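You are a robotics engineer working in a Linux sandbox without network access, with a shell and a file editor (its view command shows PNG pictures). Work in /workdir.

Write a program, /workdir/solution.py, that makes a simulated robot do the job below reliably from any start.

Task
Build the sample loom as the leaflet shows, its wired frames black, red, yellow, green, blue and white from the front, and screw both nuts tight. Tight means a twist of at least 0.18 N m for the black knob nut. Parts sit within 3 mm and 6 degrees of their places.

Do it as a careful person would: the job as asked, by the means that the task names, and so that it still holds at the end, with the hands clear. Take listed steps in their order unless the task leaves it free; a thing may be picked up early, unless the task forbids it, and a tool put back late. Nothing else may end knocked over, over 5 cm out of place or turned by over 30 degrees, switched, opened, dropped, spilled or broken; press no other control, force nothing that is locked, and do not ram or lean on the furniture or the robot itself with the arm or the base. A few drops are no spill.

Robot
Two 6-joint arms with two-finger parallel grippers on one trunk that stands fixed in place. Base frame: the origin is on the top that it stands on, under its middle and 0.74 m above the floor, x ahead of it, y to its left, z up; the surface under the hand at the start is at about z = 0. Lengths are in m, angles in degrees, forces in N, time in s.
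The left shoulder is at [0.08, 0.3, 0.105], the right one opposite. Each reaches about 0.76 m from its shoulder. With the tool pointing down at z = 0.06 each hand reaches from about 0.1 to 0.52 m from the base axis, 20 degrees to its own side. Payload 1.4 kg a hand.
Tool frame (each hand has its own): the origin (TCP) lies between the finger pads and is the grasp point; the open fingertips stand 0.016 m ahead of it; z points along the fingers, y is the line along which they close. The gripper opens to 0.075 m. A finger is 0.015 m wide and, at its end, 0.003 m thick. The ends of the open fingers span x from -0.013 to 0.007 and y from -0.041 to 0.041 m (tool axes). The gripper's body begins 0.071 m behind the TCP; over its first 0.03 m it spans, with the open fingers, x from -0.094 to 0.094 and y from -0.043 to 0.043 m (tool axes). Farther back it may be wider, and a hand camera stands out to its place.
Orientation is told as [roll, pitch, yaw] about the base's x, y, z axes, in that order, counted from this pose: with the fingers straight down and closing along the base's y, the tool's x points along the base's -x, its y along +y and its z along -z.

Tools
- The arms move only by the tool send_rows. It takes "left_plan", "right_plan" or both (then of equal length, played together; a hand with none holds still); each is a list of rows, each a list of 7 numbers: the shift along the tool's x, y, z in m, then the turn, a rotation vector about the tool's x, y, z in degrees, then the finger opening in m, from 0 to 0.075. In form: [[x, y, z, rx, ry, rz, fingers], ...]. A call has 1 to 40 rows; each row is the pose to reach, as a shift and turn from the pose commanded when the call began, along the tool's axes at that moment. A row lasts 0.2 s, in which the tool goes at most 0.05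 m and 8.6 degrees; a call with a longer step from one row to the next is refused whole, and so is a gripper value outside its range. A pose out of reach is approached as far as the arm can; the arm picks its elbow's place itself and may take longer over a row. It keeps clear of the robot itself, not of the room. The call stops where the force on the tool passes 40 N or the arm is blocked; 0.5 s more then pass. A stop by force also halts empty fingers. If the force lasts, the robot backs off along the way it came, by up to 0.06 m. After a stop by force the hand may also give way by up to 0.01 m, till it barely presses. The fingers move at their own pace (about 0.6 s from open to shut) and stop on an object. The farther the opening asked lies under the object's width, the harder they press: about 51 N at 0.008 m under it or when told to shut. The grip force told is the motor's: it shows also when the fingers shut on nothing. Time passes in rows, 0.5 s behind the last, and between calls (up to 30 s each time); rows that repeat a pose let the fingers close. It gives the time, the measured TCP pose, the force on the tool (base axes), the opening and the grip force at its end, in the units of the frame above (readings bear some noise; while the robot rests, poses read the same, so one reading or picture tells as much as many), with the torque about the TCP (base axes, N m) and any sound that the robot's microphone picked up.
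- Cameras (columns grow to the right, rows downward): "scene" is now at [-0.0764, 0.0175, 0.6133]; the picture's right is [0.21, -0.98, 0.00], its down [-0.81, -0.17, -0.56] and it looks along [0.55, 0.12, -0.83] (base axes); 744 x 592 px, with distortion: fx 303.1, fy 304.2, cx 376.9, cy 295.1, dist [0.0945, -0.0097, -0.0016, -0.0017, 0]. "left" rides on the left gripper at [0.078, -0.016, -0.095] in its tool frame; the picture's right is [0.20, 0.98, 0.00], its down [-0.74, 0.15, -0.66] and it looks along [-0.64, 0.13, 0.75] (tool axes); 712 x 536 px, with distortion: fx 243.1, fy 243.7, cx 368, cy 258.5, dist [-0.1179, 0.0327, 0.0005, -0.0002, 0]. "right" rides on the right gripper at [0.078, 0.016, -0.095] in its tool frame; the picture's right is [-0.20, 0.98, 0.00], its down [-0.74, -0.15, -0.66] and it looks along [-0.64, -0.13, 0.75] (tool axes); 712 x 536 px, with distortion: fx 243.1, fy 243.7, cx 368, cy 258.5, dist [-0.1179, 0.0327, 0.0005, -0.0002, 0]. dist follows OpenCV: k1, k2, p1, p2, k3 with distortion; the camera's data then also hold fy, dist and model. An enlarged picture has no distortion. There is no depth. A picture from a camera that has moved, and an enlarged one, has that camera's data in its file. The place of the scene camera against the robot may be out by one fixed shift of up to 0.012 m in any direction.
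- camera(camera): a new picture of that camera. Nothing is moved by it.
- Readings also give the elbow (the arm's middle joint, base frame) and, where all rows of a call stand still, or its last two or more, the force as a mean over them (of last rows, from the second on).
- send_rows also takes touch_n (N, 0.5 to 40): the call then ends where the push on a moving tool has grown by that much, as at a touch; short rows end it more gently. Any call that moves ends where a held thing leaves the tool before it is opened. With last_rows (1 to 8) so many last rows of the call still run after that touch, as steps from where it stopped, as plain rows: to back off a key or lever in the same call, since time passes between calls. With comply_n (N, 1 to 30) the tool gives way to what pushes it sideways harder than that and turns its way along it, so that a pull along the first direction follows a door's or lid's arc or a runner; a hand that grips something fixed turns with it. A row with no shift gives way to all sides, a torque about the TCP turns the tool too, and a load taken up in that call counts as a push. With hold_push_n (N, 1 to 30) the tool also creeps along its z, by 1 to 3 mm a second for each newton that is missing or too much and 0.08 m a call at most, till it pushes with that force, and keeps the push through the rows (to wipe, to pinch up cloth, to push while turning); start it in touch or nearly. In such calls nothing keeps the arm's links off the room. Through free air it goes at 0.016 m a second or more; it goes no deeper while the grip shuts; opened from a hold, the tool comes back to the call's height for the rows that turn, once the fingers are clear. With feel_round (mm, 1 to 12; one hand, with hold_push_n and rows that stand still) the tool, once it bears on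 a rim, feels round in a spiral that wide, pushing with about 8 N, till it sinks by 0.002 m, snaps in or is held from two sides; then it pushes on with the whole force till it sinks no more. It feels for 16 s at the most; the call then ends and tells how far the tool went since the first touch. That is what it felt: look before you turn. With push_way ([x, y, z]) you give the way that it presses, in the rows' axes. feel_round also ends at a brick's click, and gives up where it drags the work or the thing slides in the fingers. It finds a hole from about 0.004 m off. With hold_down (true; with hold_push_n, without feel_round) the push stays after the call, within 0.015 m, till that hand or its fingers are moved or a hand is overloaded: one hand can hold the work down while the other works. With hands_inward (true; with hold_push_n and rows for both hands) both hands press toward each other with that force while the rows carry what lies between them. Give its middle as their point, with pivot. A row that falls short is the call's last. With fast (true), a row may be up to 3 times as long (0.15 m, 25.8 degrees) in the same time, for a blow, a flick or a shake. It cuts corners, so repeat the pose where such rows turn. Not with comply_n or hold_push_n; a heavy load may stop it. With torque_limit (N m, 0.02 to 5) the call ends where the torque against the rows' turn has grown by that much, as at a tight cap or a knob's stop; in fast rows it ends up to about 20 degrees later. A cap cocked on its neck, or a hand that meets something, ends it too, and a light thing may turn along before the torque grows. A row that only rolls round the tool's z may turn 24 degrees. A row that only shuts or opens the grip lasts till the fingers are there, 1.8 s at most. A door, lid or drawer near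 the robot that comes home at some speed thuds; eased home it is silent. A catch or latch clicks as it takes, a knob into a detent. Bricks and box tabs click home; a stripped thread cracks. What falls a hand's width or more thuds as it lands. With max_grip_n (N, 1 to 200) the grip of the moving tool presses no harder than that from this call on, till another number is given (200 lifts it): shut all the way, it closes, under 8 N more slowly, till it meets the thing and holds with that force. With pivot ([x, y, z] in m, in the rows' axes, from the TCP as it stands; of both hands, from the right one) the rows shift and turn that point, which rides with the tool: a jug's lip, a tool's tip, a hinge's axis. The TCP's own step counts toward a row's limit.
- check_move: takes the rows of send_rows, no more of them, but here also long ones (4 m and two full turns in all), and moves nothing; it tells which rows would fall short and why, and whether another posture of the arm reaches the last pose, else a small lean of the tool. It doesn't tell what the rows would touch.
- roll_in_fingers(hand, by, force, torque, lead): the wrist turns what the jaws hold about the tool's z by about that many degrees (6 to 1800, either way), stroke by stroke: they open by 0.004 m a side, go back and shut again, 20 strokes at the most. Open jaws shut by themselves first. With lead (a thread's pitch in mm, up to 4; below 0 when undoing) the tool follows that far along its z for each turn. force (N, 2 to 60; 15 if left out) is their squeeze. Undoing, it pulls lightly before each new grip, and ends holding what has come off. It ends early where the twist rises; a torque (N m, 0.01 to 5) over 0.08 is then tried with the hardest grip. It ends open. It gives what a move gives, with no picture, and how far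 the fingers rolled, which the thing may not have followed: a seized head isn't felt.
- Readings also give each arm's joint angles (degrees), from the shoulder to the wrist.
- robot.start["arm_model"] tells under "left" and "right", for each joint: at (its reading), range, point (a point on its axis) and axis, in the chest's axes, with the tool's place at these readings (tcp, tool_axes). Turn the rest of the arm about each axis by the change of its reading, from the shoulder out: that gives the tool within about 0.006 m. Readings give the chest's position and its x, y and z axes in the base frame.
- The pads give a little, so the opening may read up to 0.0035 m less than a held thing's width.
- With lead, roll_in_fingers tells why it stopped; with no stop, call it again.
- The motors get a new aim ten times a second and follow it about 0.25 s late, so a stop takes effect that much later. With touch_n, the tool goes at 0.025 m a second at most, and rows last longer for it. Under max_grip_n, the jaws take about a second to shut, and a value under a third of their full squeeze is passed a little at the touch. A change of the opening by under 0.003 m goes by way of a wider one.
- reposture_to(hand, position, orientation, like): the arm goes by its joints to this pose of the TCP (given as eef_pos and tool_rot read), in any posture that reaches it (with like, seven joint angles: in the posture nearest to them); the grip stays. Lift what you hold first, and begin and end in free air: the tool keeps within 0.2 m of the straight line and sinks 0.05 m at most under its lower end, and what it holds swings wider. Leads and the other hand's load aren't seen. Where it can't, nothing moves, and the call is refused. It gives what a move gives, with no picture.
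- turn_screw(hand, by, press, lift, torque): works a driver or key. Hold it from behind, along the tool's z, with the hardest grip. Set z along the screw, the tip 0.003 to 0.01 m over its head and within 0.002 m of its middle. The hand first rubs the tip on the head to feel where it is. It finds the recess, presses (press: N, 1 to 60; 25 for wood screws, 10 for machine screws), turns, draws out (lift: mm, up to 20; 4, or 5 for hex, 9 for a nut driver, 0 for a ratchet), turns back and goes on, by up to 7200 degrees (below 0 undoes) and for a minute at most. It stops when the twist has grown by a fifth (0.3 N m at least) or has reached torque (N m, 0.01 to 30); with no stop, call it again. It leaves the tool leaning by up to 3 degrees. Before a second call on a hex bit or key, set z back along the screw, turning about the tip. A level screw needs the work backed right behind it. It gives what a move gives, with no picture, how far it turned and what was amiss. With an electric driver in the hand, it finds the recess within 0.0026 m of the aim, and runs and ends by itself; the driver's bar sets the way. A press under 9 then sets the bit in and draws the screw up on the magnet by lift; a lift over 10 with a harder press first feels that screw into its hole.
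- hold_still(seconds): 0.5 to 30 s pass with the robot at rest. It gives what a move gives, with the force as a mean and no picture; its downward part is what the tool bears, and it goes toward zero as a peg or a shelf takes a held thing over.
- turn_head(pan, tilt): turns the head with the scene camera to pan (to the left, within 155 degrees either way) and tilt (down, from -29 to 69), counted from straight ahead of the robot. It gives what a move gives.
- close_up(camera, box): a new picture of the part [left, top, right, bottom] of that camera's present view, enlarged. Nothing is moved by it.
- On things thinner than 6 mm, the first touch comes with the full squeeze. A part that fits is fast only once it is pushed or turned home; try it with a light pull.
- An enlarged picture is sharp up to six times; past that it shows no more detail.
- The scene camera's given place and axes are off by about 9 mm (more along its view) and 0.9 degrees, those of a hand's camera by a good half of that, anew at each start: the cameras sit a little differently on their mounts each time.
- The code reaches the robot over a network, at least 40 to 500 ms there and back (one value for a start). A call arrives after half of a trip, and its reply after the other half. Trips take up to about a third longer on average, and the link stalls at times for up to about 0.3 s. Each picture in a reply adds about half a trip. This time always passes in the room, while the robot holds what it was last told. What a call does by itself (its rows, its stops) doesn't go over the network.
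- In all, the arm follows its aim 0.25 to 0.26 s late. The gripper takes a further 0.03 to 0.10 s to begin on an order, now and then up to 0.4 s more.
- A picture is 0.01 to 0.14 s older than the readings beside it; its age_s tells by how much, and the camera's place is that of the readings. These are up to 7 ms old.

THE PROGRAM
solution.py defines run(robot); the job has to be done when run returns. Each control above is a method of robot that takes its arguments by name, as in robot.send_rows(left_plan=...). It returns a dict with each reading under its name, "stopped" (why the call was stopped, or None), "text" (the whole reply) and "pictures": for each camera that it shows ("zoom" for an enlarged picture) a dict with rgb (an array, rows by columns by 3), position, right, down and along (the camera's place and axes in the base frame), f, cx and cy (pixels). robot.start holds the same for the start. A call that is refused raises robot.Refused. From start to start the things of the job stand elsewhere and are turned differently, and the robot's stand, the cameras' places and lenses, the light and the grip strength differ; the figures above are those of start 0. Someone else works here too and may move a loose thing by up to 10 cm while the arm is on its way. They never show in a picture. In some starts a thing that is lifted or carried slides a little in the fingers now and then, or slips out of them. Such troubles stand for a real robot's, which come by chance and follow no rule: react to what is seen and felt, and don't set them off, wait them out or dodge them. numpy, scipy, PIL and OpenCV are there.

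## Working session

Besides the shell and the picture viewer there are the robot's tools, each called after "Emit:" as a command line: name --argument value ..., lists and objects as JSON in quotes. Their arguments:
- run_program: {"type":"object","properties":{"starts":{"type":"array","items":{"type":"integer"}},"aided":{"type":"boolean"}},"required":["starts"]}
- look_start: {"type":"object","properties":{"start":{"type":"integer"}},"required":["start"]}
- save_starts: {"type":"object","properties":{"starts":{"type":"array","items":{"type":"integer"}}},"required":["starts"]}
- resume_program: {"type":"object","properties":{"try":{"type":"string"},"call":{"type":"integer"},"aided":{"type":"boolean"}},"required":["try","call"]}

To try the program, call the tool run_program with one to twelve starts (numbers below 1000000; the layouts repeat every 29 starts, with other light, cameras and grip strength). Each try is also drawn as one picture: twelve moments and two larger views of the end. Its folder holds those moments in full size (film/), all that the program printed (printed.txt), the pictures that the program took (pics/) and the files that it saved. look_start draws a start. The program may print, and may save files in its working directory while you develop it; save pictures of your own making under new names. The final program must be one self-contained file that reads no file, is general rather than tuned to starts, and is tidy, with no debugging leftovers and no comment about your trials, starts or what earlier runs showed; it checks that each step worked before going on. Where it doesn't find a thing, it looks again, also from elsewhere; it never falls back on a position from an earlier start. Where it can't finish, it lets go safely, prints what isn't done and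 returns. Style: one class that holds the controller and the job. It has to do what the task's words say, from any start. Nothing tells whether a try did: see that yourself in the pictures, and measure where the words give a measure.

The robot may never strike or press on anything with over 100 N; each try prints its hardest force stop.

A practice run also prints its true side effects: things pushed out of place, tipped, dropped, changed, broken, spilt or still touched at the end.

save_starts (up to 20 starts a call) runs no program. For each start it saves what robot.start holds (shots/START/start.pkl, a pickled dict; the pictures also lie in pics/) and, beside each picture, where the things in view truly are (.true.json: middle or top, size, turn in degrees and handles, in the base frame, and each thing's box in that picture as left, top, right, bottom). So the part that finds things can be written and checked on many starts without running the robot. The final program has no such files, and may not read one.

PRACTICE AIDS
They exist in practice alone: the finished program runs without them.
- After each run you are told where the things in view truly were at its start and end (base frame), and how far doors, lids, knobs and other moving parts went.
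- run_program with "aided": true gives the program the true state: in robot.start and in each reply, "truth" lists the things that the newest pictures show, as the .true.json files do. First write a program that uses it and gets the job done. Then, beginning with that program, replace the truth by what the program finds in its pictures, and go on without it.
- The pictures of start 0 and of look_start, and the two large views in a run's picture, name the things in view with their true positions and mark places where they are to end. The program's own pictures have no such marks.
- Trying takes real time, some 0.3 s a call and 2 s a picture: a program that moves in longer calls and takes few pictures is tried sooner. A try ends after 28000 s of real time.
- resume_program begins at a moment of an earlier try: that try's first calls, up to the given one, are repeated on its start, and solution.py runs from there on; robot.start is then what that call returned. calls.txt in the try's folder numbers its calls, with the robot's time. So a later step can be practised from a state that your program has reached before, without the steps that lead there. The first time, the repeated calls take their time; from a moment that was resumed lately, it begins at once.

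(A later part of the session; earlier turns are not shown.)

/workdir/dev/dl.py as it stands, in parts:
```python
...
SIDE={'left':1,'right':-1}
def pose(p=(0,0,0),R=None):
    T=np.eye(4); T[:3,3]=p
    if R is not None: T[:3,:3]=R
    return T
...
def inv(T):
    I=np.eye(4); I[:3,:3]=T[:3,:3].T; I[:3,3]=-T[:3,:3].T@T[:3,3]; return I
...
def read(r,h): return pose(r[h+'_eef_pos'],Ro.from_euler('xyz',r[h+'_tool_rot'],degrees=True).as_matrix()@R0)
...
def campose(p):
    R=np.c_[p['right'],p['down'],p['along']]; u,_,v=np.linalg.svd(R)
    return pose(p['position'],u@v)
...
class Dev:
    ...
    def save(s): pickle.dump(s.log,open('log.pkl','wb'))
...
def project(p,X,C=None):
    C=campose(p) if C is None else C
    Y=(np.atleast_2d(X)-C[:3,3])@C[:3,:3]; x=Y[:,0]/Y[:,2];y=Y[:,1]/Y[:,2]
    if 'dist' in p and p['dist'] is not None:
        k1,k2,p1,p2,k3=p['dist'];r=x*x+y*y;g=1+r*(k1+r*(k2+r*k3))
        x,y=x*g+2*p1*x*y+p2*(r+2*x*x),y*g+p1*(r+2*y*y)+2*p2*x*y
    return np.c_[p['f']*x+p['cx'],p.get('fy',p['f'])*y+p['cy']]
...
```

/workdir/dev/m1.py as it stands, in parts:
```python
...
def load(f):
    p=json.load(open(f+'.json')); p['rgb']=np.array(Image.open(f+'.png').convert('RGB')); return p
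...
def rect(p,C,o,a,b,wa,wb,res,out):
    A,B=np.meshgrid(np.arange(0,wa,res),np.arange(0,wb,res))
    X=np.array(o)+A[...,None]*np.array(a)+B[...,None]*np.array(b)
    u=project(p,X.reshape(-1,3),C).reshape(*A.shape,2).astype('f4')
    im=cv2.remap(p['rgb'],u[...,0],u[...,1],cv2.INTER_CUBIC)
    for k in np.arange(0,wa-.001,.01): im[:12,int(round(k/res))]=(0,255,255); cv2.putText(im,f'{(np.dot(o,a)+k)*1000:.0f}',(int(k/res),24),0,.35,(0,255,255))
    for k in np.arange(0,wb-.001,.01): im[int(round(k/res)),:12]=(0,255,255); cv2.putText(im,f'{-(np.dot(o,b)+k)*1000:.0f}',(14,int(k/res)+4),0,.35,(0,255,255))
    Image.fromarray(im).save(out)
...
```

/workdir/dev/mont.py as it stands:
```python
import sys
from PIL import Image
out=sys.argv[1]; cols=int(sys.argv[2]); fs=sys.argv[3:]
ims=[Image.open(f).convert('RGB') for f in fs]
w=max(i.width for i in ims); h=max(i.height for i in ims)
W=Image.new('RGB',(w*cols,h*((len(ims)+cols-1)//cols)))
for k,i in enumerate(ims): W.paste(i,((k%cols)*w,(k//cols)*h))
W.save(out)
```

View /workdir/dev/a.png

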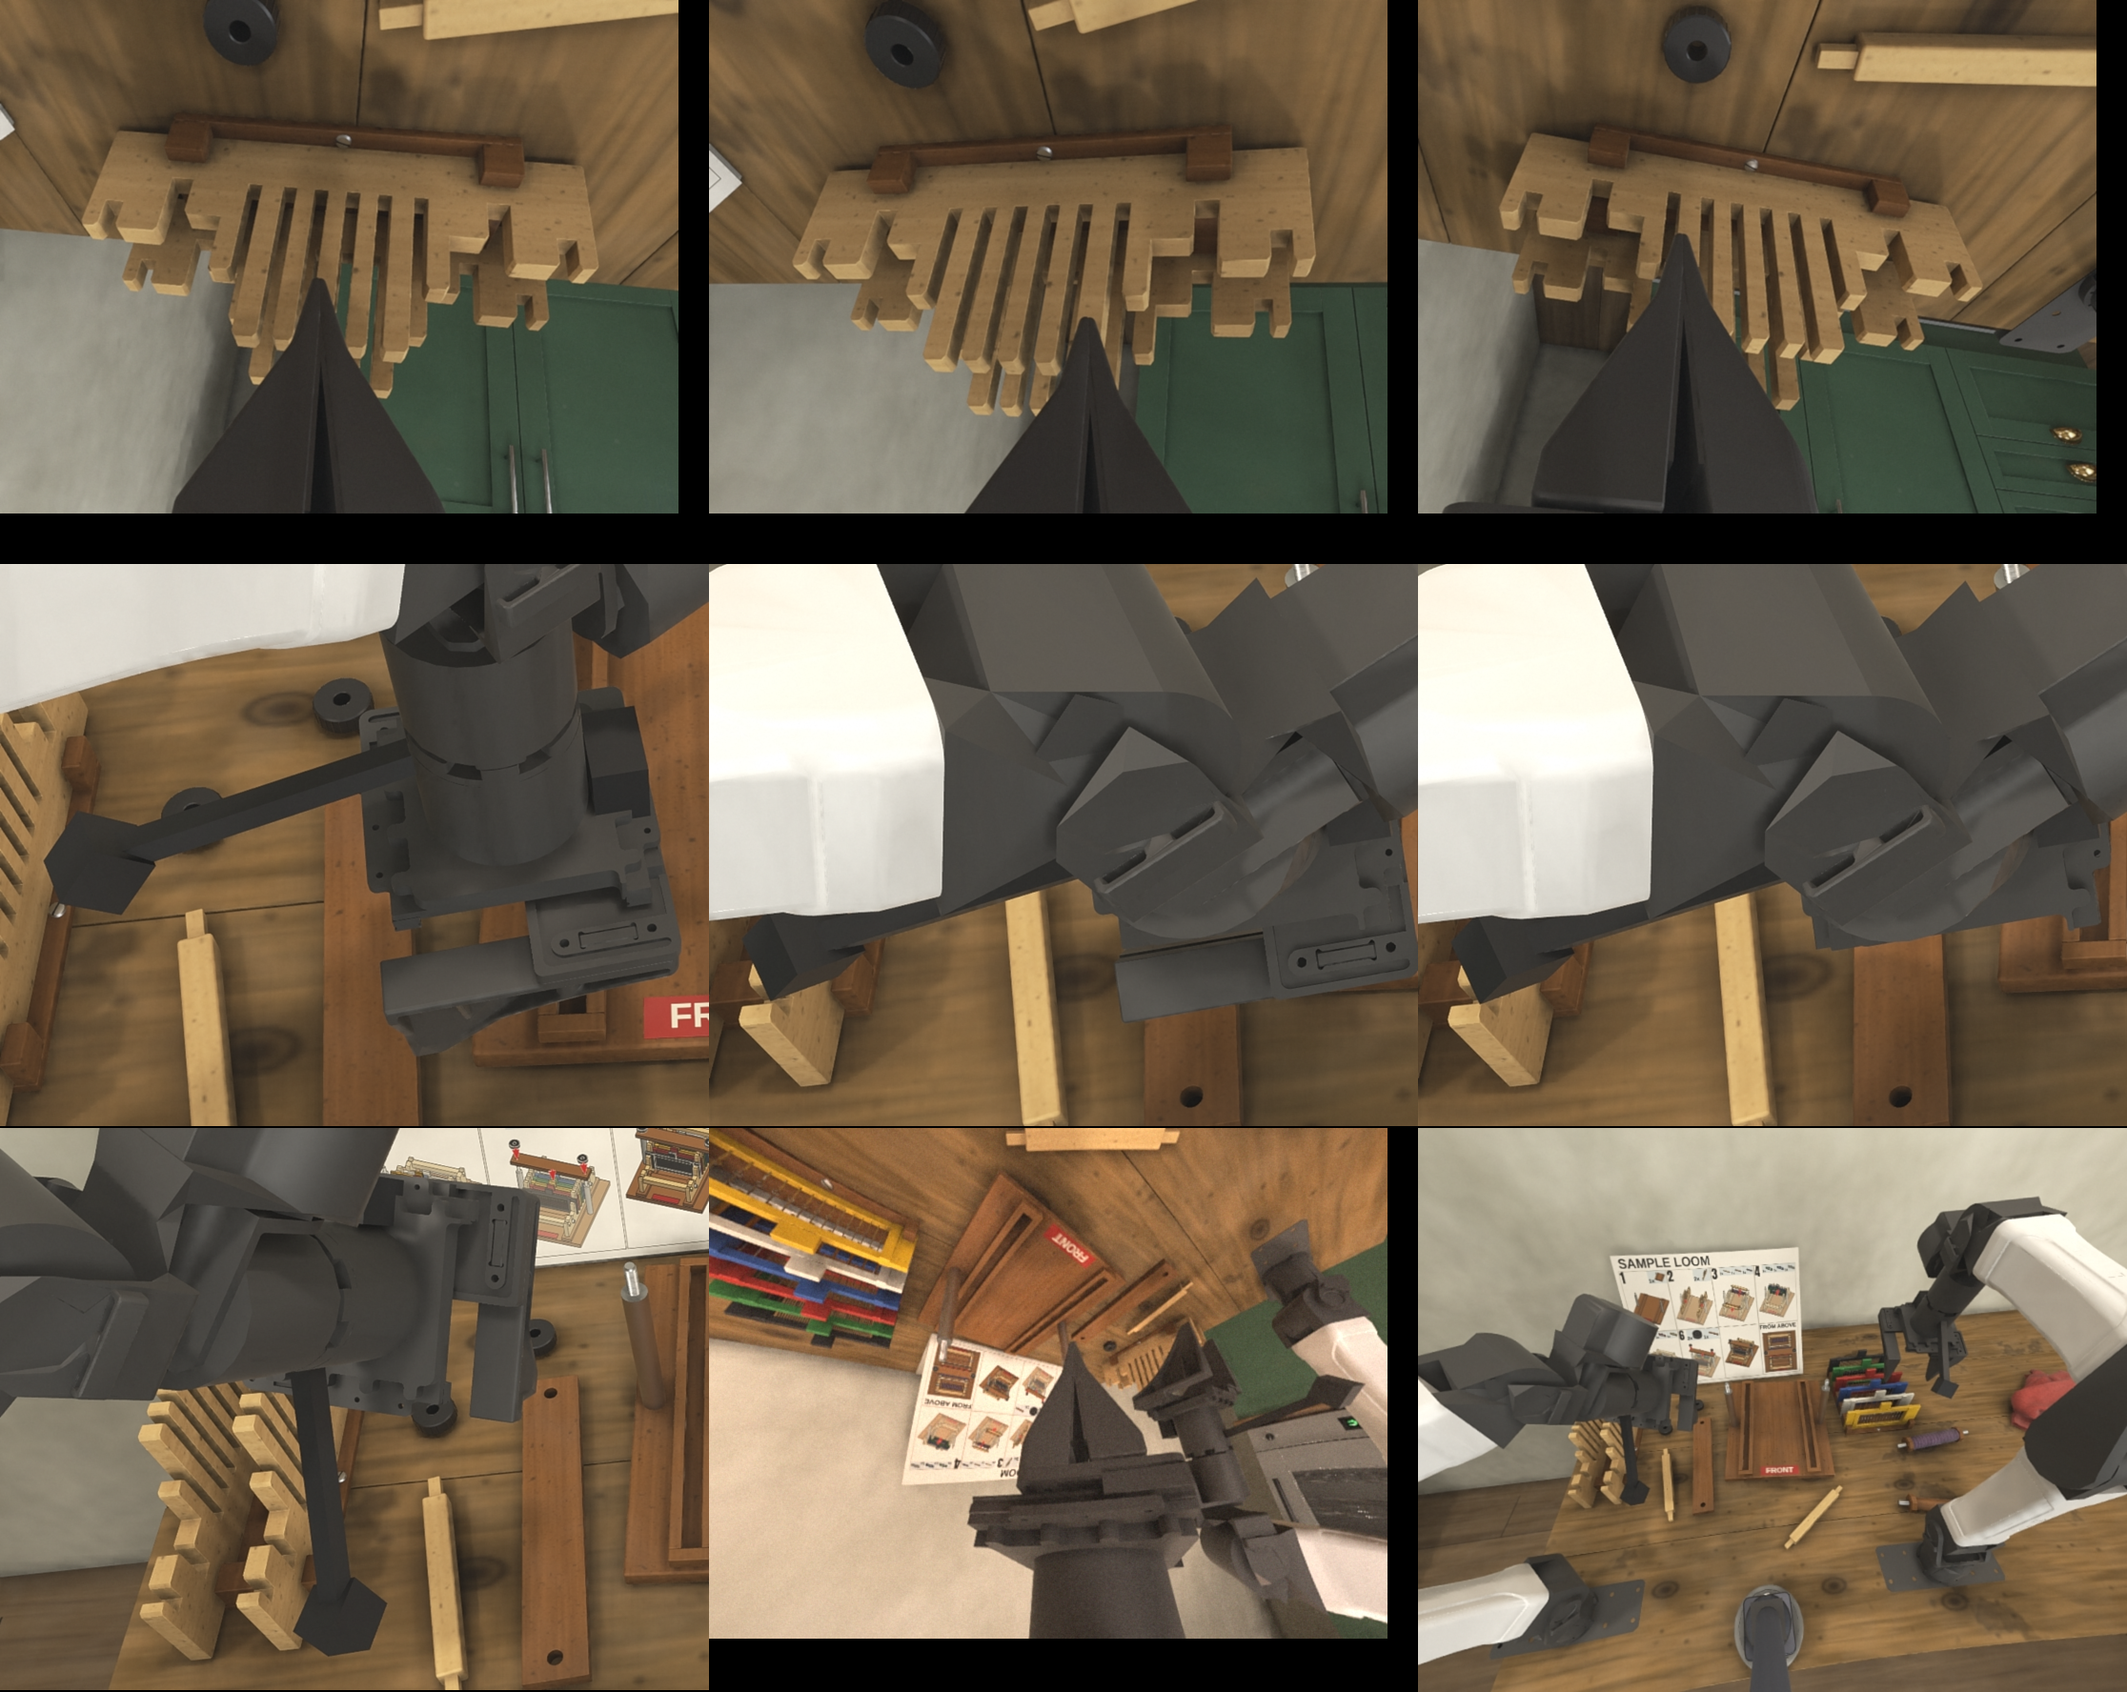

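```bash
cd /workdir; cat > dev/m2.py <<'E'
import sys; sys.path.insert(0,'dev')
from m1 import *
p=load('runs/007_start3/pics/009_zoom')
C0=inv(pose((.355,.272,.006)))@campose(p)
k=2232/2156
U=np.array([[1325,150],[838,173],[1333,268],[804,266],[1160,301],[918,303]])*k-[744,0]
f=lambda v:C0@pose(v[:3],Ro.from_rotvec(v[3:6]).as_matrix())
def res(v):
    X=np.array([[-.124,-.006,0],[.124,-.006,0],[-.124,-.006,v[6]],[.124,-.006,v[6]]])
    return np.r_[(project(p,X,f(v))-U[:4]).ravel(),v[:3]/.005,v[3:6]/.05]
s=least_squares(res,np.r_[np.zeros(6),.06]);print(s.x,s.fun)
rect(p,f(s.x),(-.14,-.006,.13),(1,0,0),(0,0,-1),.28,.14,.0002,'dev/a1.png')
p=load('runs/006_start3/pics/042_zoom')
C0=inv(pose((.352,-.292,.006)))@campose(p)
U=np.array([[1260,154],[1366,291],[1129,348],[1059,359],[1139,404],[1064,418]])-[712,0]
def res(v):
    X=np.array([[-.003,.081,0],[-.003,.081,v[6]],[-.005,v[7],v[6]-v[8]],[-.005,-v[7],v[6]-v[8]],[-.005,v[7],.082],[-.005,-v[7],.082]])
    return np.r_[(project(p,X,f(v))-U).ravel(),v[:3]/.005,v[3:6]/.05,(v[8])/.002]
s=least_squares(res,np.r_[np.zeros(6),.06,.012,0]);print(s.x,s.fun)
rect(p,f(s.x),(-.003,.1,.1),(0,-1,0),(0,0,-1),.2,.12,.0002,'dev/a2.png')
E
python3 dev/m2.py; python3 dev/mont.py dev/a.png 1 dev/a1.png dev/a2.png
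```

```text
[-0.0066 -0.0127 -0.0005 -0.0529  0.0436 -0.0592  0.0618] [ 1.0213  0.9547  1.8041 -0.7876 -0.9973 -1.5442 -1.6786  1.319  -1.3198 -2.5423 -0.0984 -1.0572  0.8726 -1.185 ]
[-0.0262  0.0171  0.0016  0.1516  0.0604  0.109   0.0671  0.0104  0.0041] [ 5.4165 -1.0042 -2.7263  1.5062 -6.754  -2.1718 -4.9775  6.508   3.269  -5.5575  5.8368  1.0715 -5.2366  3.4162  0.3252  3.0319  1.2081  2.1793  2.0366]
```

View /workdir/dev/a.png

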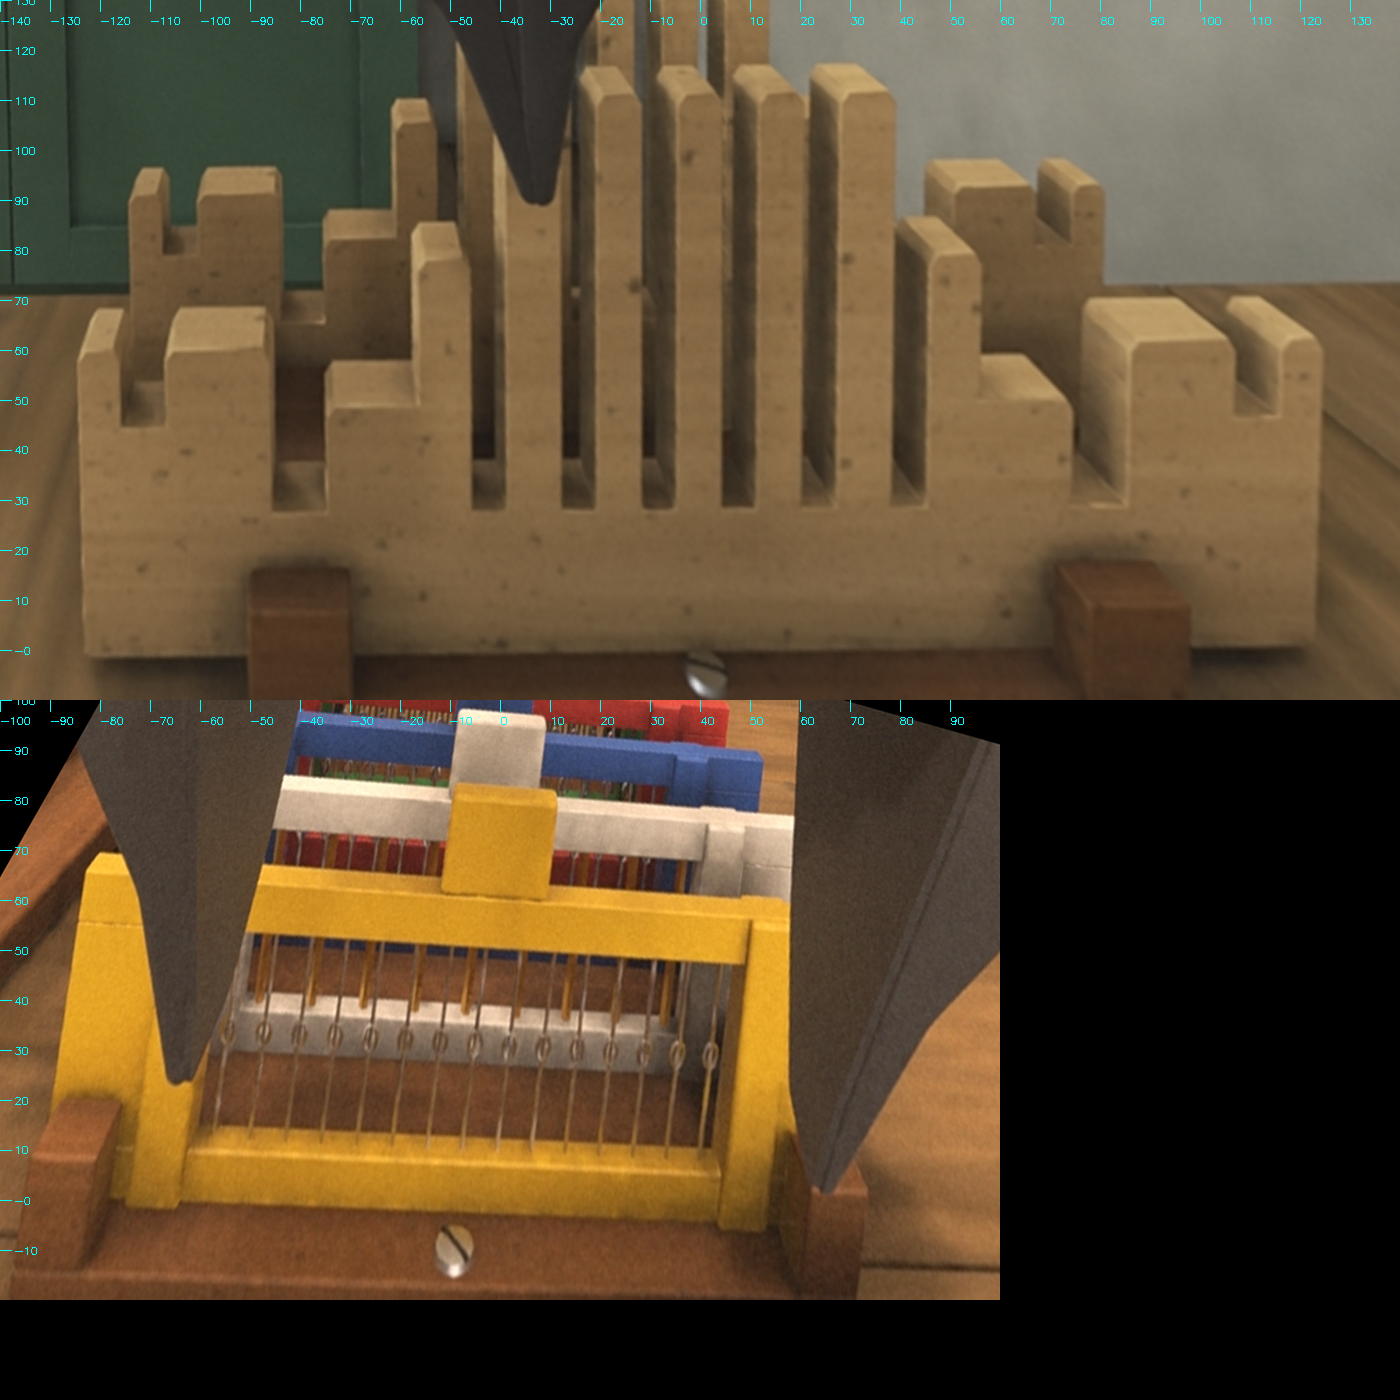

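```bash
cd /workdir; cat > dev/m3.py <<'E'
import sys; sys.path.insert(0,'dev')
from m1 import *
# finger views, turned into undistorted upright crops with a grid
ims=[]
for f in ('006_start3/pics/064_left','006_start3/pics/071_left','006_start3/pics/049_right'):
    p=load('runs/'+f); im=p['rgb'][190:480,150:600].astype('f4')
    im=np.clip((im/255)**.6*300,0,255).astype('u1')
    im=cv2.resize(im,None,fx=3,fy=3,interpolation=cv2.INTER_CUBIC)
    ims.append(im)
Image.fromarray(np.vstack([ims[0],ims[2]])).save('dev/a.png')
E
python3 dev/m3.py
```

```text
(no output)
```

View /workdir/dev/a.png

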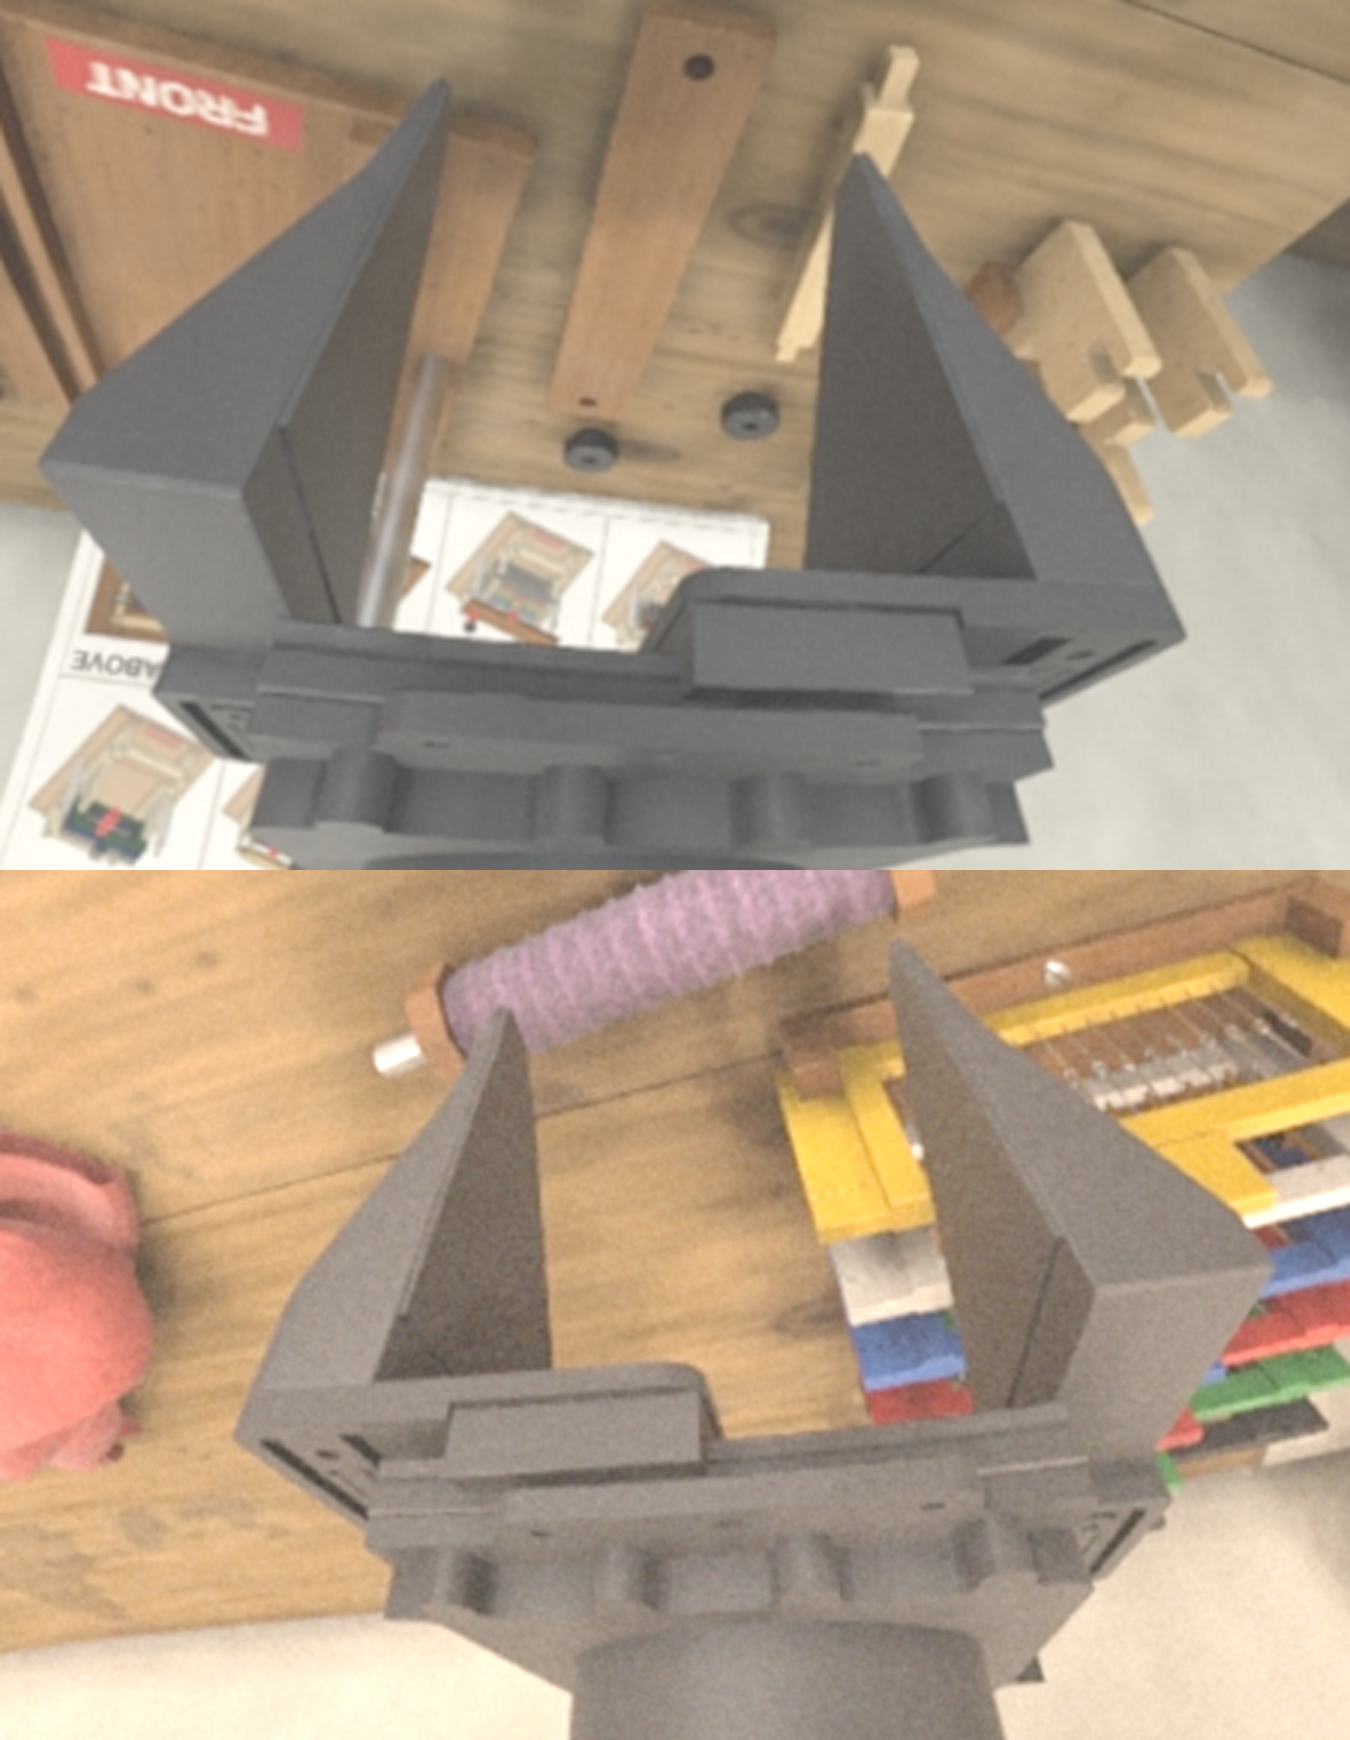

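```bash
cd /workdir; cat > dev/m4.py <<'E'
import sys; sys.path.insert(0,'dev')
from m1 import *
import pickle
# mean mount as given
for h in SIDE:
    Ms=[]
    for s in range(29):
        d=pickle.load(open(f'shots/{s}/start.pkl','rb')); Ms.append(inv(read(d,h))@campose(d['pictures'][h]))
    Ms=np.array(Ms); print(h,Ms.mean(0)[:3],Ms[:,:3,3].std(0),Ro.from_matrix(Ms[:,:3,:3]).as_rotvec(degrees=True).std(0), Ro.from_matrix(Ms[:,:3,:3]).mean().as_rotvec(degrees=True))
    if h=='left': C=pose(Ms.mean(0)[:3,3],Ro.from_matrix(Ms[:,:3,:3]).mean().as_matrix())
p=load('runs/006_start3/pics/064_left')
def ray(u):
    uv=np.array([[[150+(u[0]-1)/3,190+(u[1]-1)/3]]]);K=np.array([[p['f'],0,p['cx']],[0,p['fy'],p['cy']],[0,0,1]])
    x=cv2.undistortPoints(uv,K,np.array(p['dist']))[0,0]; return C[:3,:3]@np.r_[x,1]
def on(u,n,h): d=ray(u); n=np.array(n); return C[:3,3]+d*(h-n@C[:3,3])/(n@d)
for y,inner,outer in ((.0375,[(855,155),(1000,495),(838,185),(806,565),(1035,580),(915,570)],[(870,155),(935,262),(1105,462),(1150,570),(1185,635),(690,570),(690,690)]),(-.0375,[(447,82),(283,428),(443,135),(360,622),(243,490),(290,620)],[(435,82),(365,172),(80,400),(42,462)])):
    P=[on(u,(0,1,0),y) for u in inner]; print(np.array(P)*1000)
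    n=np.cross(P[1]-P[0],[0,1,0]); print(np.array([on(u,n,n@P[0]) for u in outer])*1000)
E
python3 dev/m4.py
```

```text
left [[ 0.2032 -0.7386 -0.6428  0.078 ]
 [ 0.9791  0.1533  0.1334 -0.016 ]
 [ 0.     -0.6565  0.7543 -0.0944]] [0.0011 0.0009 0.0004] [0.0679 0.0545 0.0518] [-34.3446 -27.9505  74.6851]
right [[-0.2026 -0.7388 -0.6428  0.0776]
 [ 0.9793 -0.1528 -0.133   0.0162]
 [ 0.0001 -0.6564  0.7544 -0.0944]] [0.0009 0.0007 0.0008] [0.0543 0.0703 0.0557] [-29.4922 -36.2218  96.8053]
[[  5.393   37.5     14.5167]
 [ 11.4198  37.5    -56.3524]
 [ -2.9715  37.5     15.6134]
 [-45.8686  37.5    -40.7202]
 [ 12.3263  37.5    -66.2954]
 [-10.0798  37.5    -56.056 ]]
[[  5.3041  40.8532  15.5616]
 [  7.8935  43.6504 -14.8865]
 [ 10.9297  55.0739 -50.5893]
 [ 12.1265  53.101  -64.6614]
 [ 12.7173  53.1353 -71.609 ]
 [ 12.3425   0.8919 -67.2014]
 [ 13.2217   0.3478 -77.5401]]
[[  7.89   -37.5     11.5631]
 [ 15.5097 -37.5    -59.6167]
 [ -1.7867 -37.5      9.4463]
 [-52.6113 -37.5    -54.2716]
 [ 18.8609 -37.5    -67.4232]
 [ -8.7158 -37.5    -68.379 ]]
[[  7.9654 -39.3781  10.8585]
 [ 11.0662 -42.2823 -18.1074]
 [ 15.5366 -55.9095 -59.8673]
 [ 16.2292 -55.2891 -66.3379]]
```

```bash
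mkdir -p /workdir/src; cd /workdir; cat > src/a_geometry.py <<'E'
"""Builds the sample loom with two soft arms, by looking at every step.

The parts are known as solids. Their edges are fitted to the cameras' pictures, which tells where
they are and where each hand truly is; the hands then close the gap that is seen.
Lengths are in metres and angles in degrees, but the drawings of the parts are in millimetres.
"""
import itertools
from types import SimpleNamespace

import cv2
import numpy as np
from scipy.linalg import block_diag
from scipy.spatial.transform import Rotation

MM = 0.001
DEG = np.pi / 180


# ---------------------------------------------------------------- poses

def rot(axis, angle):
    """Rotation about 'x', 'y' or 'z'; angle may be an array."""
    angle = np.asarray(angle, float) * DEG
    k = 'xyz'.index(axis)
    i, j = (k + 1) % 3, (k + 2) % 3
    R = np.zeros(angle.shape + (3, 3))
    R[..., k, k] = 1
    R[..., i, i] = R[..., j, j] = np.cos(angle)
    R[..., j, i] = np.sin(angle)
    R[..., i, j] = -np.sin(angle)
    return R


def pose(place=(0, 0, 0), R=np.eye(3)):
    place, R = np.asarray(place, float), np.asarray(R, float)
    T = np.zeros(np.broadcast_shapes(place.shape[:-1], R.shape[:-2]) + (4, 4))
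    T[..., :3, :3], T[..., :3, 3], T[..., 3, 3] = R, place, 1
    return T


def inverse(T):
    R = np.swapaxes(T[..., :3, :3], -1, -2)
    return pose(-(R @ T[..., :3, 3:])[..., 0], R)


def carry(T, points):
    """Points of a body in the frame that the body's pose T is told in."""
    return points @ np.swapaxes(T[..., :3, :3], -1, -2) + T[..., None, :3, 3]


def nudge(step):
    """The pose for a shift and a rotation vector (radians)."""
    step = np.asarray(step, float)
    return pose(step[..., :3], Rotation.from_rotvec(step[..., 3:]).as_matrix())


def gap(A, B):
    """The shift and rotation vector (radians), in A's axes, that lead from A to B."""
    D = inverse(A) @ B
    return np.concatenate([D[..., :3, 3], Rotation.from_matrix(D[..., :3, :3]).as_rotvec()], -1)


def between(A, B, shares):
    return A @ nudge(np.outer(shares, gap(A, B)))


def raised(T, height):
    return pose((0, 0, height)) @ T


def heading(T):
    return np.arctan2(T[1, 0], T[0, 0]) / DEG


def unit(v):
    return v / np.maximum(np.linalg.norm(v, axis=-1, keepdims=True), 1e-12)


def spread(shift, turn):
    """Covariance of a pose from its deviations in millimetres and degrees."""
    return np.diag(np.r_[np.ones(3) * shift * MM, np.ones(3) * turn * DEG] ** 2)


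# ---------------------------------------------------------------- the arm

SIDE = {'left': 1, 'right': -1}
DOWN = np.diag([-1.0, 1.0, -1.0])
FOOT = {hand: np.array([0.06, 0.3 * side, 0]) for hand, side in SIDE.items()}
SHOULDER = np.array([0.02, 0, 0.105])
UPPER_ARM = np.array([0, 0, 0.264])
FOREARM = np.array([0.245, 0, 0.06])
WRIST = np.array([0, 0, -0.074])
TOOL = np.array([0.044, 0, 0.1663])
BEND = np.arctan2(FOREARM[2], FOREARM[0]) / DEG
JOINT_LOW = np.array([-148, -88, BEND + 12, -88, -88, -118])
JOINT_HIGH = np.array([148, 118, 175, 88, 88, 118])


def tool_pose(place, yaw=0.0, tilt=0.0):
    """The tool over a place; a positive tilt swings the fingers away from the hand's camera."""
    return pose(place, rot('z', yaw) @ rot('y', -np.asarray(tilt, float)) @ DOWN)


def arm_chain(hand, q):
    """Points on the six joint axes, those axes and the tool's pose at the joint angles q."""
    q = np.moveaxis(np.asarray(q, float), -1, 0)
    swing = rot('z', q[0])
    upper = swing @ rot('y', q[1])
    fore = swing @ rot('y', q[1] + q[2] - 90)
    wrist = swing @ rot('y', q[1] + q[2] + q[3] - 180)
    hand_axes = wrist @ rot('x', q[4])
    R = hand_axes @ rot('z', q[5]) @ DOWN
    shoulder = FOOT[hand] + swing @ SHOULDER
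    elbow = shoulder + upper @ UPPER_ARM
    knuckle = elbow + fore @ FOREARM
    centre = knuckle + wrist @ WRIST
    points = np.stack([FOOT[hand] + 0 * centre, shoulder, elbow, knuckle, centre, centre], -2)
    axes = np.stack([swing[..., 2], *[swing[..., 1]] * 3, wrist[..., 0], hand_axes[..., 2]], -2)
    return points, axes, pose(centre + R @ TOOL, R)


def forward(hand, q):
    return arm_chain(hand, q)[2]


def jacobian(hand, q):
    """The tool's shift and turn, in its own axes, for each radian of each joint."""
    points, axes, T = arm_chain(hand, q)
    return np.hstack([np.cross(axes, T[:3, 3] - points) @ T[:3, :3], axes @ T[:3, :3]]).T


def joint_angles(hand, T):
    """Joint angles, elbow up, for tool poses; the arm is stretched toward those out of reach."""
    centre = T[..., :3, 3] - T[..., :3, :3] @ TOOL - FOOT[hand]
    swing = np.arctan2(centre[..., 1], centre[..., 0]) / DEG
    R = rot('z', -swing) @ T[..., :3, :3] @ DOWN
    pitch = np.arctan2(R[..., 0, 2], R[..., 2, 2])
    lean = -np.arcsin(np.clip(R[..., 1, 2], -1, 1))
    roll = np.arctan2(R[..., 1, 0], R[..., 1, 1])
    out = np.hypot(centre[..., 0], centre[..., 1]) - WRIST[2] * np.sin(pitch) - SHOULDER[0]
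    up = centre[..., 2] - WRIST[2] * np.cos(pitch) - SHOULDER[2]
    a, b = np.linalg.norm(UPPER_ARM), np.linalg.norm(FOREARM)
    elbow = np.arccos(np.clip((out ** 2 + up ** 2 - a * a - b * b) / (2 * a * b), -1, 1))
    q2 = (np.arctan2(out, up) - np.arctan2(b * np.sin(elbow), a + b * np.cos(elbow))) / DEG
    q3 = elbow / DEG + BEND
    return np.stack([swing, q2, q3, pitch / DEG + 180 - q2 - q3, lean / DEG, roll / DEG], -1)


def leeway(q):
    """Degrees left to the nearest end of a joint's range; below zero the pose is out of reach."""
    return np.minimum(q - JOINT_LOW, JOINT_HIGH - q).min(-1)

E
cat > src/b_solids.py <<'E'

# ---------------------------------------------------------------- solids

COLOURS = {
    'table': (140, 100, 55), 'cherry': (135, 80, 45), 'pine': (185, 145, 90), 'steel': (150, 140, 130),
    'post': (110, 80, 60), 'label': (165, 50, 50), 'hole': (40, 25, 15), 'knob': (45, 45, 45),
    'finger': (62, 60, 60), 'purple': (115, 80, 115), 'white': (200, 190, 175), 'blue': (55, 80, 150),
    'green': (45, 115, 55), 'yellow': (210, 160, 35), 'red': (175, 45, 45), 'black': (42, 42, 42),
    'arm': (200, 195, 190)}
MATERIALS = list(COLOURS)
CONVEX, CONCAVE, ROUND = range(3)


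def prism(outline, axis, low, high, material, bevel=0.0, radius=0.0):
    """A convex outline drawn out along an axis; with a radius it stands for a cylinder."""
    k = 'xyz'.index(axis)
    ends = [np.insert(np.asarray(outline, float), k, end, axis=1) * MM for end in (low, high)]
    return loft(*ends, material, bevel, radius)


def loft(first, second, material, bevel=0.0, radius=0.0):
    """The convex solid between two outlines: its planes, and its edges with the faces they join."""
    middle = (first.mean(0) + second.mean(0)) / 2
    ahead = np.roll(first, -1, 0)
    normals = [np.cross(ahead - first, second - first)]
    normals += [np.cross(end[1] - end[0], end[2] - end[0])[None] for end in (first, second)]
    anchors = np.vstack([first, first[:1], second[:1]])
    normals = unit(np.vstack(normals))
    normals *= np.sign(((anchors - middle) * normals).sum(1))[:, None]
    edges = []
    for i in range(len(first)):
        edges.append((first[i - 1], first[i], normals[:-2][i - 1], normals[-2], bevel * MM, CONVEX))
        edges.append((second[i - 1], second[i], normals[:-2][i - 1], normals[-1], bevel * MM, CONVEX))
        if not radius:
            edges.append((first[i], second[i], normals[:-2][i - 1], normals[i], bevel * MM, CONVEX))
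    if radius:
        a, b = first.mean(0), second.mean(0)
        edges += [(*ends, normals[0], normals[0], radius * MM, ROUND) for ends in ((a, b), (b, a))]
    return SimpleNamespace(normals=normals, offsets=(normals * anchors).sum(1), edges=edges,
                           corners=np.vstack([first, second]), material=MATERIALS.index(material))


def box(x, y, z, material, bevel=0.0):
    """Each extent is a pair of ends, or one number for a half width about zero."""
    x, y, z = [(-e, e) if np.isscalar(e) else e for e in (x, y, z)]
    return prism([(x[0], y[0]), (x[1], y[0]), (x[1], y[1]), (x[0], y[1])], 'z', *z, material, bevel)


def polygon(centre, radius, sides):
    turn = (np.arange(sides) + 0.5) * 2 * np.pi / sides
    return np.add(centre, np.c_[np.cos(turn), np.sin(turn)] * radius / np.cos(np.pi / sides))


def cylinder(centre, radius, axis, low, high, material, bevel=0.0, sides=16):
    return prism(polygon(centre, radius, sides), axis, low, high, material, bevel, radius)


def depth_outside(shape, points):
    """How far points lie outside a shape, or a little less; below zero they are inside."""
    beyond = points.astype('f4') @ shape.normals.T - shape.offsets
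    return np.maximum.reduceat(beyond, shape.starts, axis=-1).min(-1)


def make_shape(solids, spacing=2.0):
    """Joins solids into one shape, with sample points along the edges that remain on its outside."""
    counts = [len(s.offsets) for s in solids]
    corners = np.vstack([s.corners for s in solids])
    shape = SimpleNamespace(
        normals=np.vstack([s.normals for s in solids]).astype('f4'),
        offsets=np.concatenate([s.offsets for s in solids]).astype('f4'),
        starts=np.cumsum([0] + counts[:-1]), owner=np.repeat(np.arange(len(solids)), counts),
        materials=np.array([s.material for s in solids]), corners=corners,
        low=corners.min(0), high=corners.max(0))
    a, b, n1, n2, radius, kind = map(np.array, zip(*[e for s in solids for e in s.edges]))
    length = np.linalg.norm(b - a, axis=1)
    number = np.maximum(1, np.round(length / (spacing * MM))).astype(int)
    edge = np.repeat(np.arange(len(a)), number)
    share = np.concatenate([(np.arange(n) + 0.5) / n for n in number])
    points = a[edge] + (b - a)[edge] * share[:, None]
    n1, n2, radius, kind = n1[edge], n2[edge], radius[edge], kind[edge]
    skew = (n1 * n2).sum(1, keepdims=True)
    off1, off2 = unit(n1 - skew * n2), unit(n2 - skew * n1)
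    covered1, covered2, buried = [depth_outside(shape, points + 0.04 * MM * way) < 0
                                  for way in (n1 - off2, n2 - off1, unit(n1 + n2))]
    concave = (covered1 != covered2) & buried
    keep = (kind == ROUND) | concave | ~(covered1 | covered2 | buried)
    concave &= kind != ROUND
    n1, n2 = [np.where((concave & covered)[:, None], -n, n) for covered, n in ((covered1, n1), (covered2, n2))]
    radius, kind = np.where(concave, 0, radius), np.where(concave, CONCAVE, kind)
    inset = np.where(kind == CONVEX, radius, 0)[:, None] * (n1 + n2) / np.maximum(1 + skew, 0.2)
    shape.edges = SimpleNamespace(
        points=(points - inset)[keep], along=unit(b - a)[edge][keep], n1=n1[keep], n2=n2[keep],
        radius=radius[keep], kind=kind[keep], number=edge[keep], share=share[keep],
        length=(length / number)[edge][keep])
    return shape


def cast(origin, rays, bodies):
    """Where rays first meet the bodies (shape, pose) or the table: distance, material, normal, body."""
    distance = np.where(rays[:, 2] < 0, -origin[2] / np.minimum(rays[:, 2], -1e-6), 9.0)
    material, met = np.zeros(len(rays), int), np.full(len(rays), -1)
    normal = np.tile([0.0, 0.0, 1.0], (len(rays), 1))
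    for index, (shape, T) in enumerate(bodies):
        start, ways = (origin - T[:3, 3]) @ T[:3, :3], rays @ T[:3, :3] + 1e-12
        slabs = (np.stack([shape.low, shape.high]) - start)[:, None] / ways
        near, far = slabs.min(0).max(1), slabs.max(0).min(1)
        which = np.flatnonzero((near <= far) & (far > 0) & (near < distance))
        if not len(which):
            continue
        slope = ways[which].astype('f4') @ shape.normals.T + np.float32(1e-12)
        reach = (shape.offsets - shape.normals @ start.astype('f4')) / slope
        entries = np.where(slope < 0, reach, -9)
        enter = np.maximum.reduceat(entries, shape.starts, axis=1)
        leave = np.minimum.reduceat(np.where(slope < 0, 9, reach), shape.starts, axis=1)
        enter[(enter > leave) | (enter < 0)] = 99
        solid, first = enter.argmin(1), enter.min(1)
        hit = first < distance[which]
        which, solid = which[hit], solid[hit]
        plane = np.where(shape.owner == solid[:, None], entries[hit], -99).argmax(1)
        distance[which], material[which], met[which] = first[hit], shape.materials[solid], index
        normal[which] = shape.normals[plane] @ T[:3, :3].T
    return distance, material, normal, met

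E
cat > dev/pm.py <<'E'
"""parametric drawings, for measuring"""
P0=dict(
 b_t=14,b_bev=1.5,g_y=71.5,g_w=6.4,g_wall=8,g_h=22,g_l=124.6,g_end=9,g_bev=.6,p_y=101,p_r=9,p_h=131,st_r=4,st_bev=.5,l_x0=-133,l_x1=-113,l_y=40,
 s_bev=.5,s_ch=2,s_x1=8,s_x2=24,s_x3=42,s_w=3.5,s_z=30,s_bx=80,s_bw=5.5,s_bz=30,s_cx=112,s_cw=4.6,s_cz=48,s_end=64,s_step=52,s_low=83,s_lowx=56.5,
 f_t=3,f_h=62,f_bar=10,f_bar0=10,f_in=55,f_out=65,f_rt=5,f_tw=11,f_tt=5,f_bev=.5,f_tbev=1,
 r_x=10,r_y=70,r_w=5,r_h=22,r_gap=3.6,r_t=6,r_px=105,r_py=75,r_first=10,
 q_x=80,q_w=10,q_h=20,q_gap=6.6,q_out=18,q_px=90,q_py=44,
 c_l=65,c_w=4,c_h=4,c_bev=1.2,c_tbev=.6,
 m_l=65,m_f=8,m_r=12,m_rw=14,m_p=5,m_fr=15,
 t_y=101,t_r=5,n_r=15,n_h=4,n_bev=.6,
 k_x0=-2.5,k_x1=6.5,k_z=16,k_near=.095,k_far=.76,k_t0=2.6,k_z1=-16,k_t1=5.4,k_t2=19.5)
def drawings(P,lib):
    from types import SimpleNamespace
    import numpy as np
    p=SimpleNamespace(**P); box,prism,cylinder,polygon,loft=lib.box,lib.prism,lib.cylinder,lib.polygon,lib.loft
    D={}
    base=[box(137,115,(0,p.b_t),'cherry',p.b_bev),box((p.l_x0,p.l_x1),p.l_y,(p.b_t,p.b_t+.1),'label')]
    for s in (1,-1):
        y=s*p.g_y;o=p.g_w+p.g_wall
        base+=[box(p.g_l,(y+k*p.g_w,y+k*o),(p.b_t,p.g_h),'cherry',p.g_bev) for k in(1,-1)]
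        base+=[box((k*p.g_l,k*(p.g_l+p.g_end)),(y-o,y+o),(p.b_t,p.g_h),'cherry',p.g_bev) for k in(1,-1)]
        base+=[cylinder((0,s*p.p_y),p.p_r,'z',p.b_t,p.p_h-.1,'post'),cylinder((0,s*p.p_y),p.p_r,'z',p.p_h-.1,p.p_h,'steel'),cylinder((0,s*p.p_y),p.st_r,'z',p.p_h,155,'steel',p.st_bev,12)]
    D['base']=base
    def col(a,b,h,l=0,r=0):
        o=[(a,0),(b,0)]+([(b,h-p.s_ch),(b-p.s_ch,h)] if r else [(b,h)])+([(a+p.s_ch,h),(a,h-p.s_ch)] if l else [(a,h)])
        return o
    w=p.s_w
    half=[col(p.s_x1-w,p.s_x1+w,p.s_z),col(p.s_x1+w,p.s_x2-w,115,1,1),col(p.s_x2-w,p.s_x2+w,p.s_z),col(p.s_x2+w,p.s_x3-w,115,1,1),col(p.s_x3-w,p.s_x3+w,p.s_z),
      col(p.s_x3+w,p.s_lowx,p.s_low,1,1),col(p.s_lowx,p.s_bx-p.s_bw,p.s_step,0,1),col(p.s_bx-p.s_bw,p.s_bx+p.s_bw,p.s_bz),col(p.s_bx+p.s_bw,p.s_cx-p.s_cw,p.s_end,1,1),
      col(p.s_cx-p.s_cw,p.s_cx+p.s_cw,p.s_cz),col(p.s_cx+p.s_cw,124,p.s_end,1,1)]
    D['side']=[prism(col(w-p.s_x1,p.s_x1-w,115,1,1),'y',-6,6,'pine',p.s_bev)]+[prism(np.array(o)*[s,1],'y',-6,6,'pine',p.s_bev) for o in half for s in(1,-1)]
    for c in ('white','blue','green','yellow','red','black'):
        D[c]=[box(p.f_t,p.f_in,(0,p.f_bar0),c,p.f_bev),box(p.f_t,p.f_in,(p.f_h-p.f_bar,p.f_h),c,p.f_bev),box(p.f_tt,p.f_tw,(p.f_h,82),c,p.f_tbev)]+[b for s in(1,-1) for b in(box(p.f_rt,(s*p.f_in,s*p.f_out),(0,p.f_h),c,p.f_bev),box(p.f_t,(s*p.f_out,s*81),(0,p.f_h),c,p.f_bev))]
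    xs=np.arange(6)*35-87.5
    ends=[(xs[0]-p.r_gap-p.r_first,xs[0]-p.r_gap)]+[(x+p.r_gap,x+35-p.r_gap) for x in xs[:-1]]+[(xs[-1]+p.r_gap,xs[-1]+p.r_gap+p.r_first)]
    D['rack']=[box(p.r_px,p.r_py,(0,6),'cherry',.8)]+[box(e,(s*p.r_y-p.r_w,s*p.r_y+p.r_w),(6,p.r_h),'cherry',.8) for e in ends for s in(1,-1)]
    D['stand']=[box(p.q_px,p.q_py,(0,6),'cherry',.8)]+[box((s*p.q_x-p.q_w,s*p.q_x+p.q_w),e,(6,p.q_h),'cherry',.8) for s in(1,-1) for e in((-26-p.q_out,-26-p.q_gap),(-26+p.q_gap,26-p.q_gap),(26+p.q_gap,26+p.q_out))]
    D['bar']=[box(8,p.c_l,8,'pine',p.c_bev)]+[box(p.c_w,(s*p.c_l,s*81),p.c_h,'pine',p.c_tbev) for s in(1,-1)]
    for n,m,r in(('cloth','cherry',p.m_r),('warp','purple',p.m_rw)):
        D[n]=[cylinder((0,0),r,'y',p.m_f-p.m_l,p.m_l-p.m_f,m)]+[b for s in(1,-1) for b in(prism(polygon((0,0),p.m_fr,8),'y',s*(p.m_l-p.m_f),s*p.m_l,'cherry'),cylinder((0,0),p.m_p,'y',s*p.m_l,s*83,'steel',sides=12))]
    D['rail']=[box(20,115,6,'cherry')]+[cylinder((0,s*p.t_y),p.t_r,'z',6,6.1,'hole',sides=20) for s in(1,-1)]
    D['nut']=[cylinder((0,0),p.n_r,'z',-8,8,'knob',p.n_bev,32),cylinder((0,0),p.n_h,'z',8,8.1,'hole',sides=16)]
    def ring(z,t,s): return np.array([(p.k_x0-p.k_far*(16-z),0,z),(p.k_x1+p.k_near*(16-z),0,z),(p.k_x1+p.k_near*(16-z),s*t,z),(p.k_x0-p.k_far*(16-z),s*t,z)])*.001
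    for s in(1,-1):
        D[f'finger{s}']=[loft(ring(p.k_z,p.k_t0,s),ring(p.k_z1,p.k_t1,s),'finger'),loft(ring(p.k_z1,p.k_t1,s),ring(-58,p.k_t2,s),'finger'),loft(ring(-58,p.k_t2,s),ring(-70,p.k_t2,s),'finger')]
    D['palm']=[box((-94,13),43,(-101,-67),'finger'),cylinder((-44,0),32,'z',-200,-101,'finger')]
    return D
E
```

```text
(no output)
```

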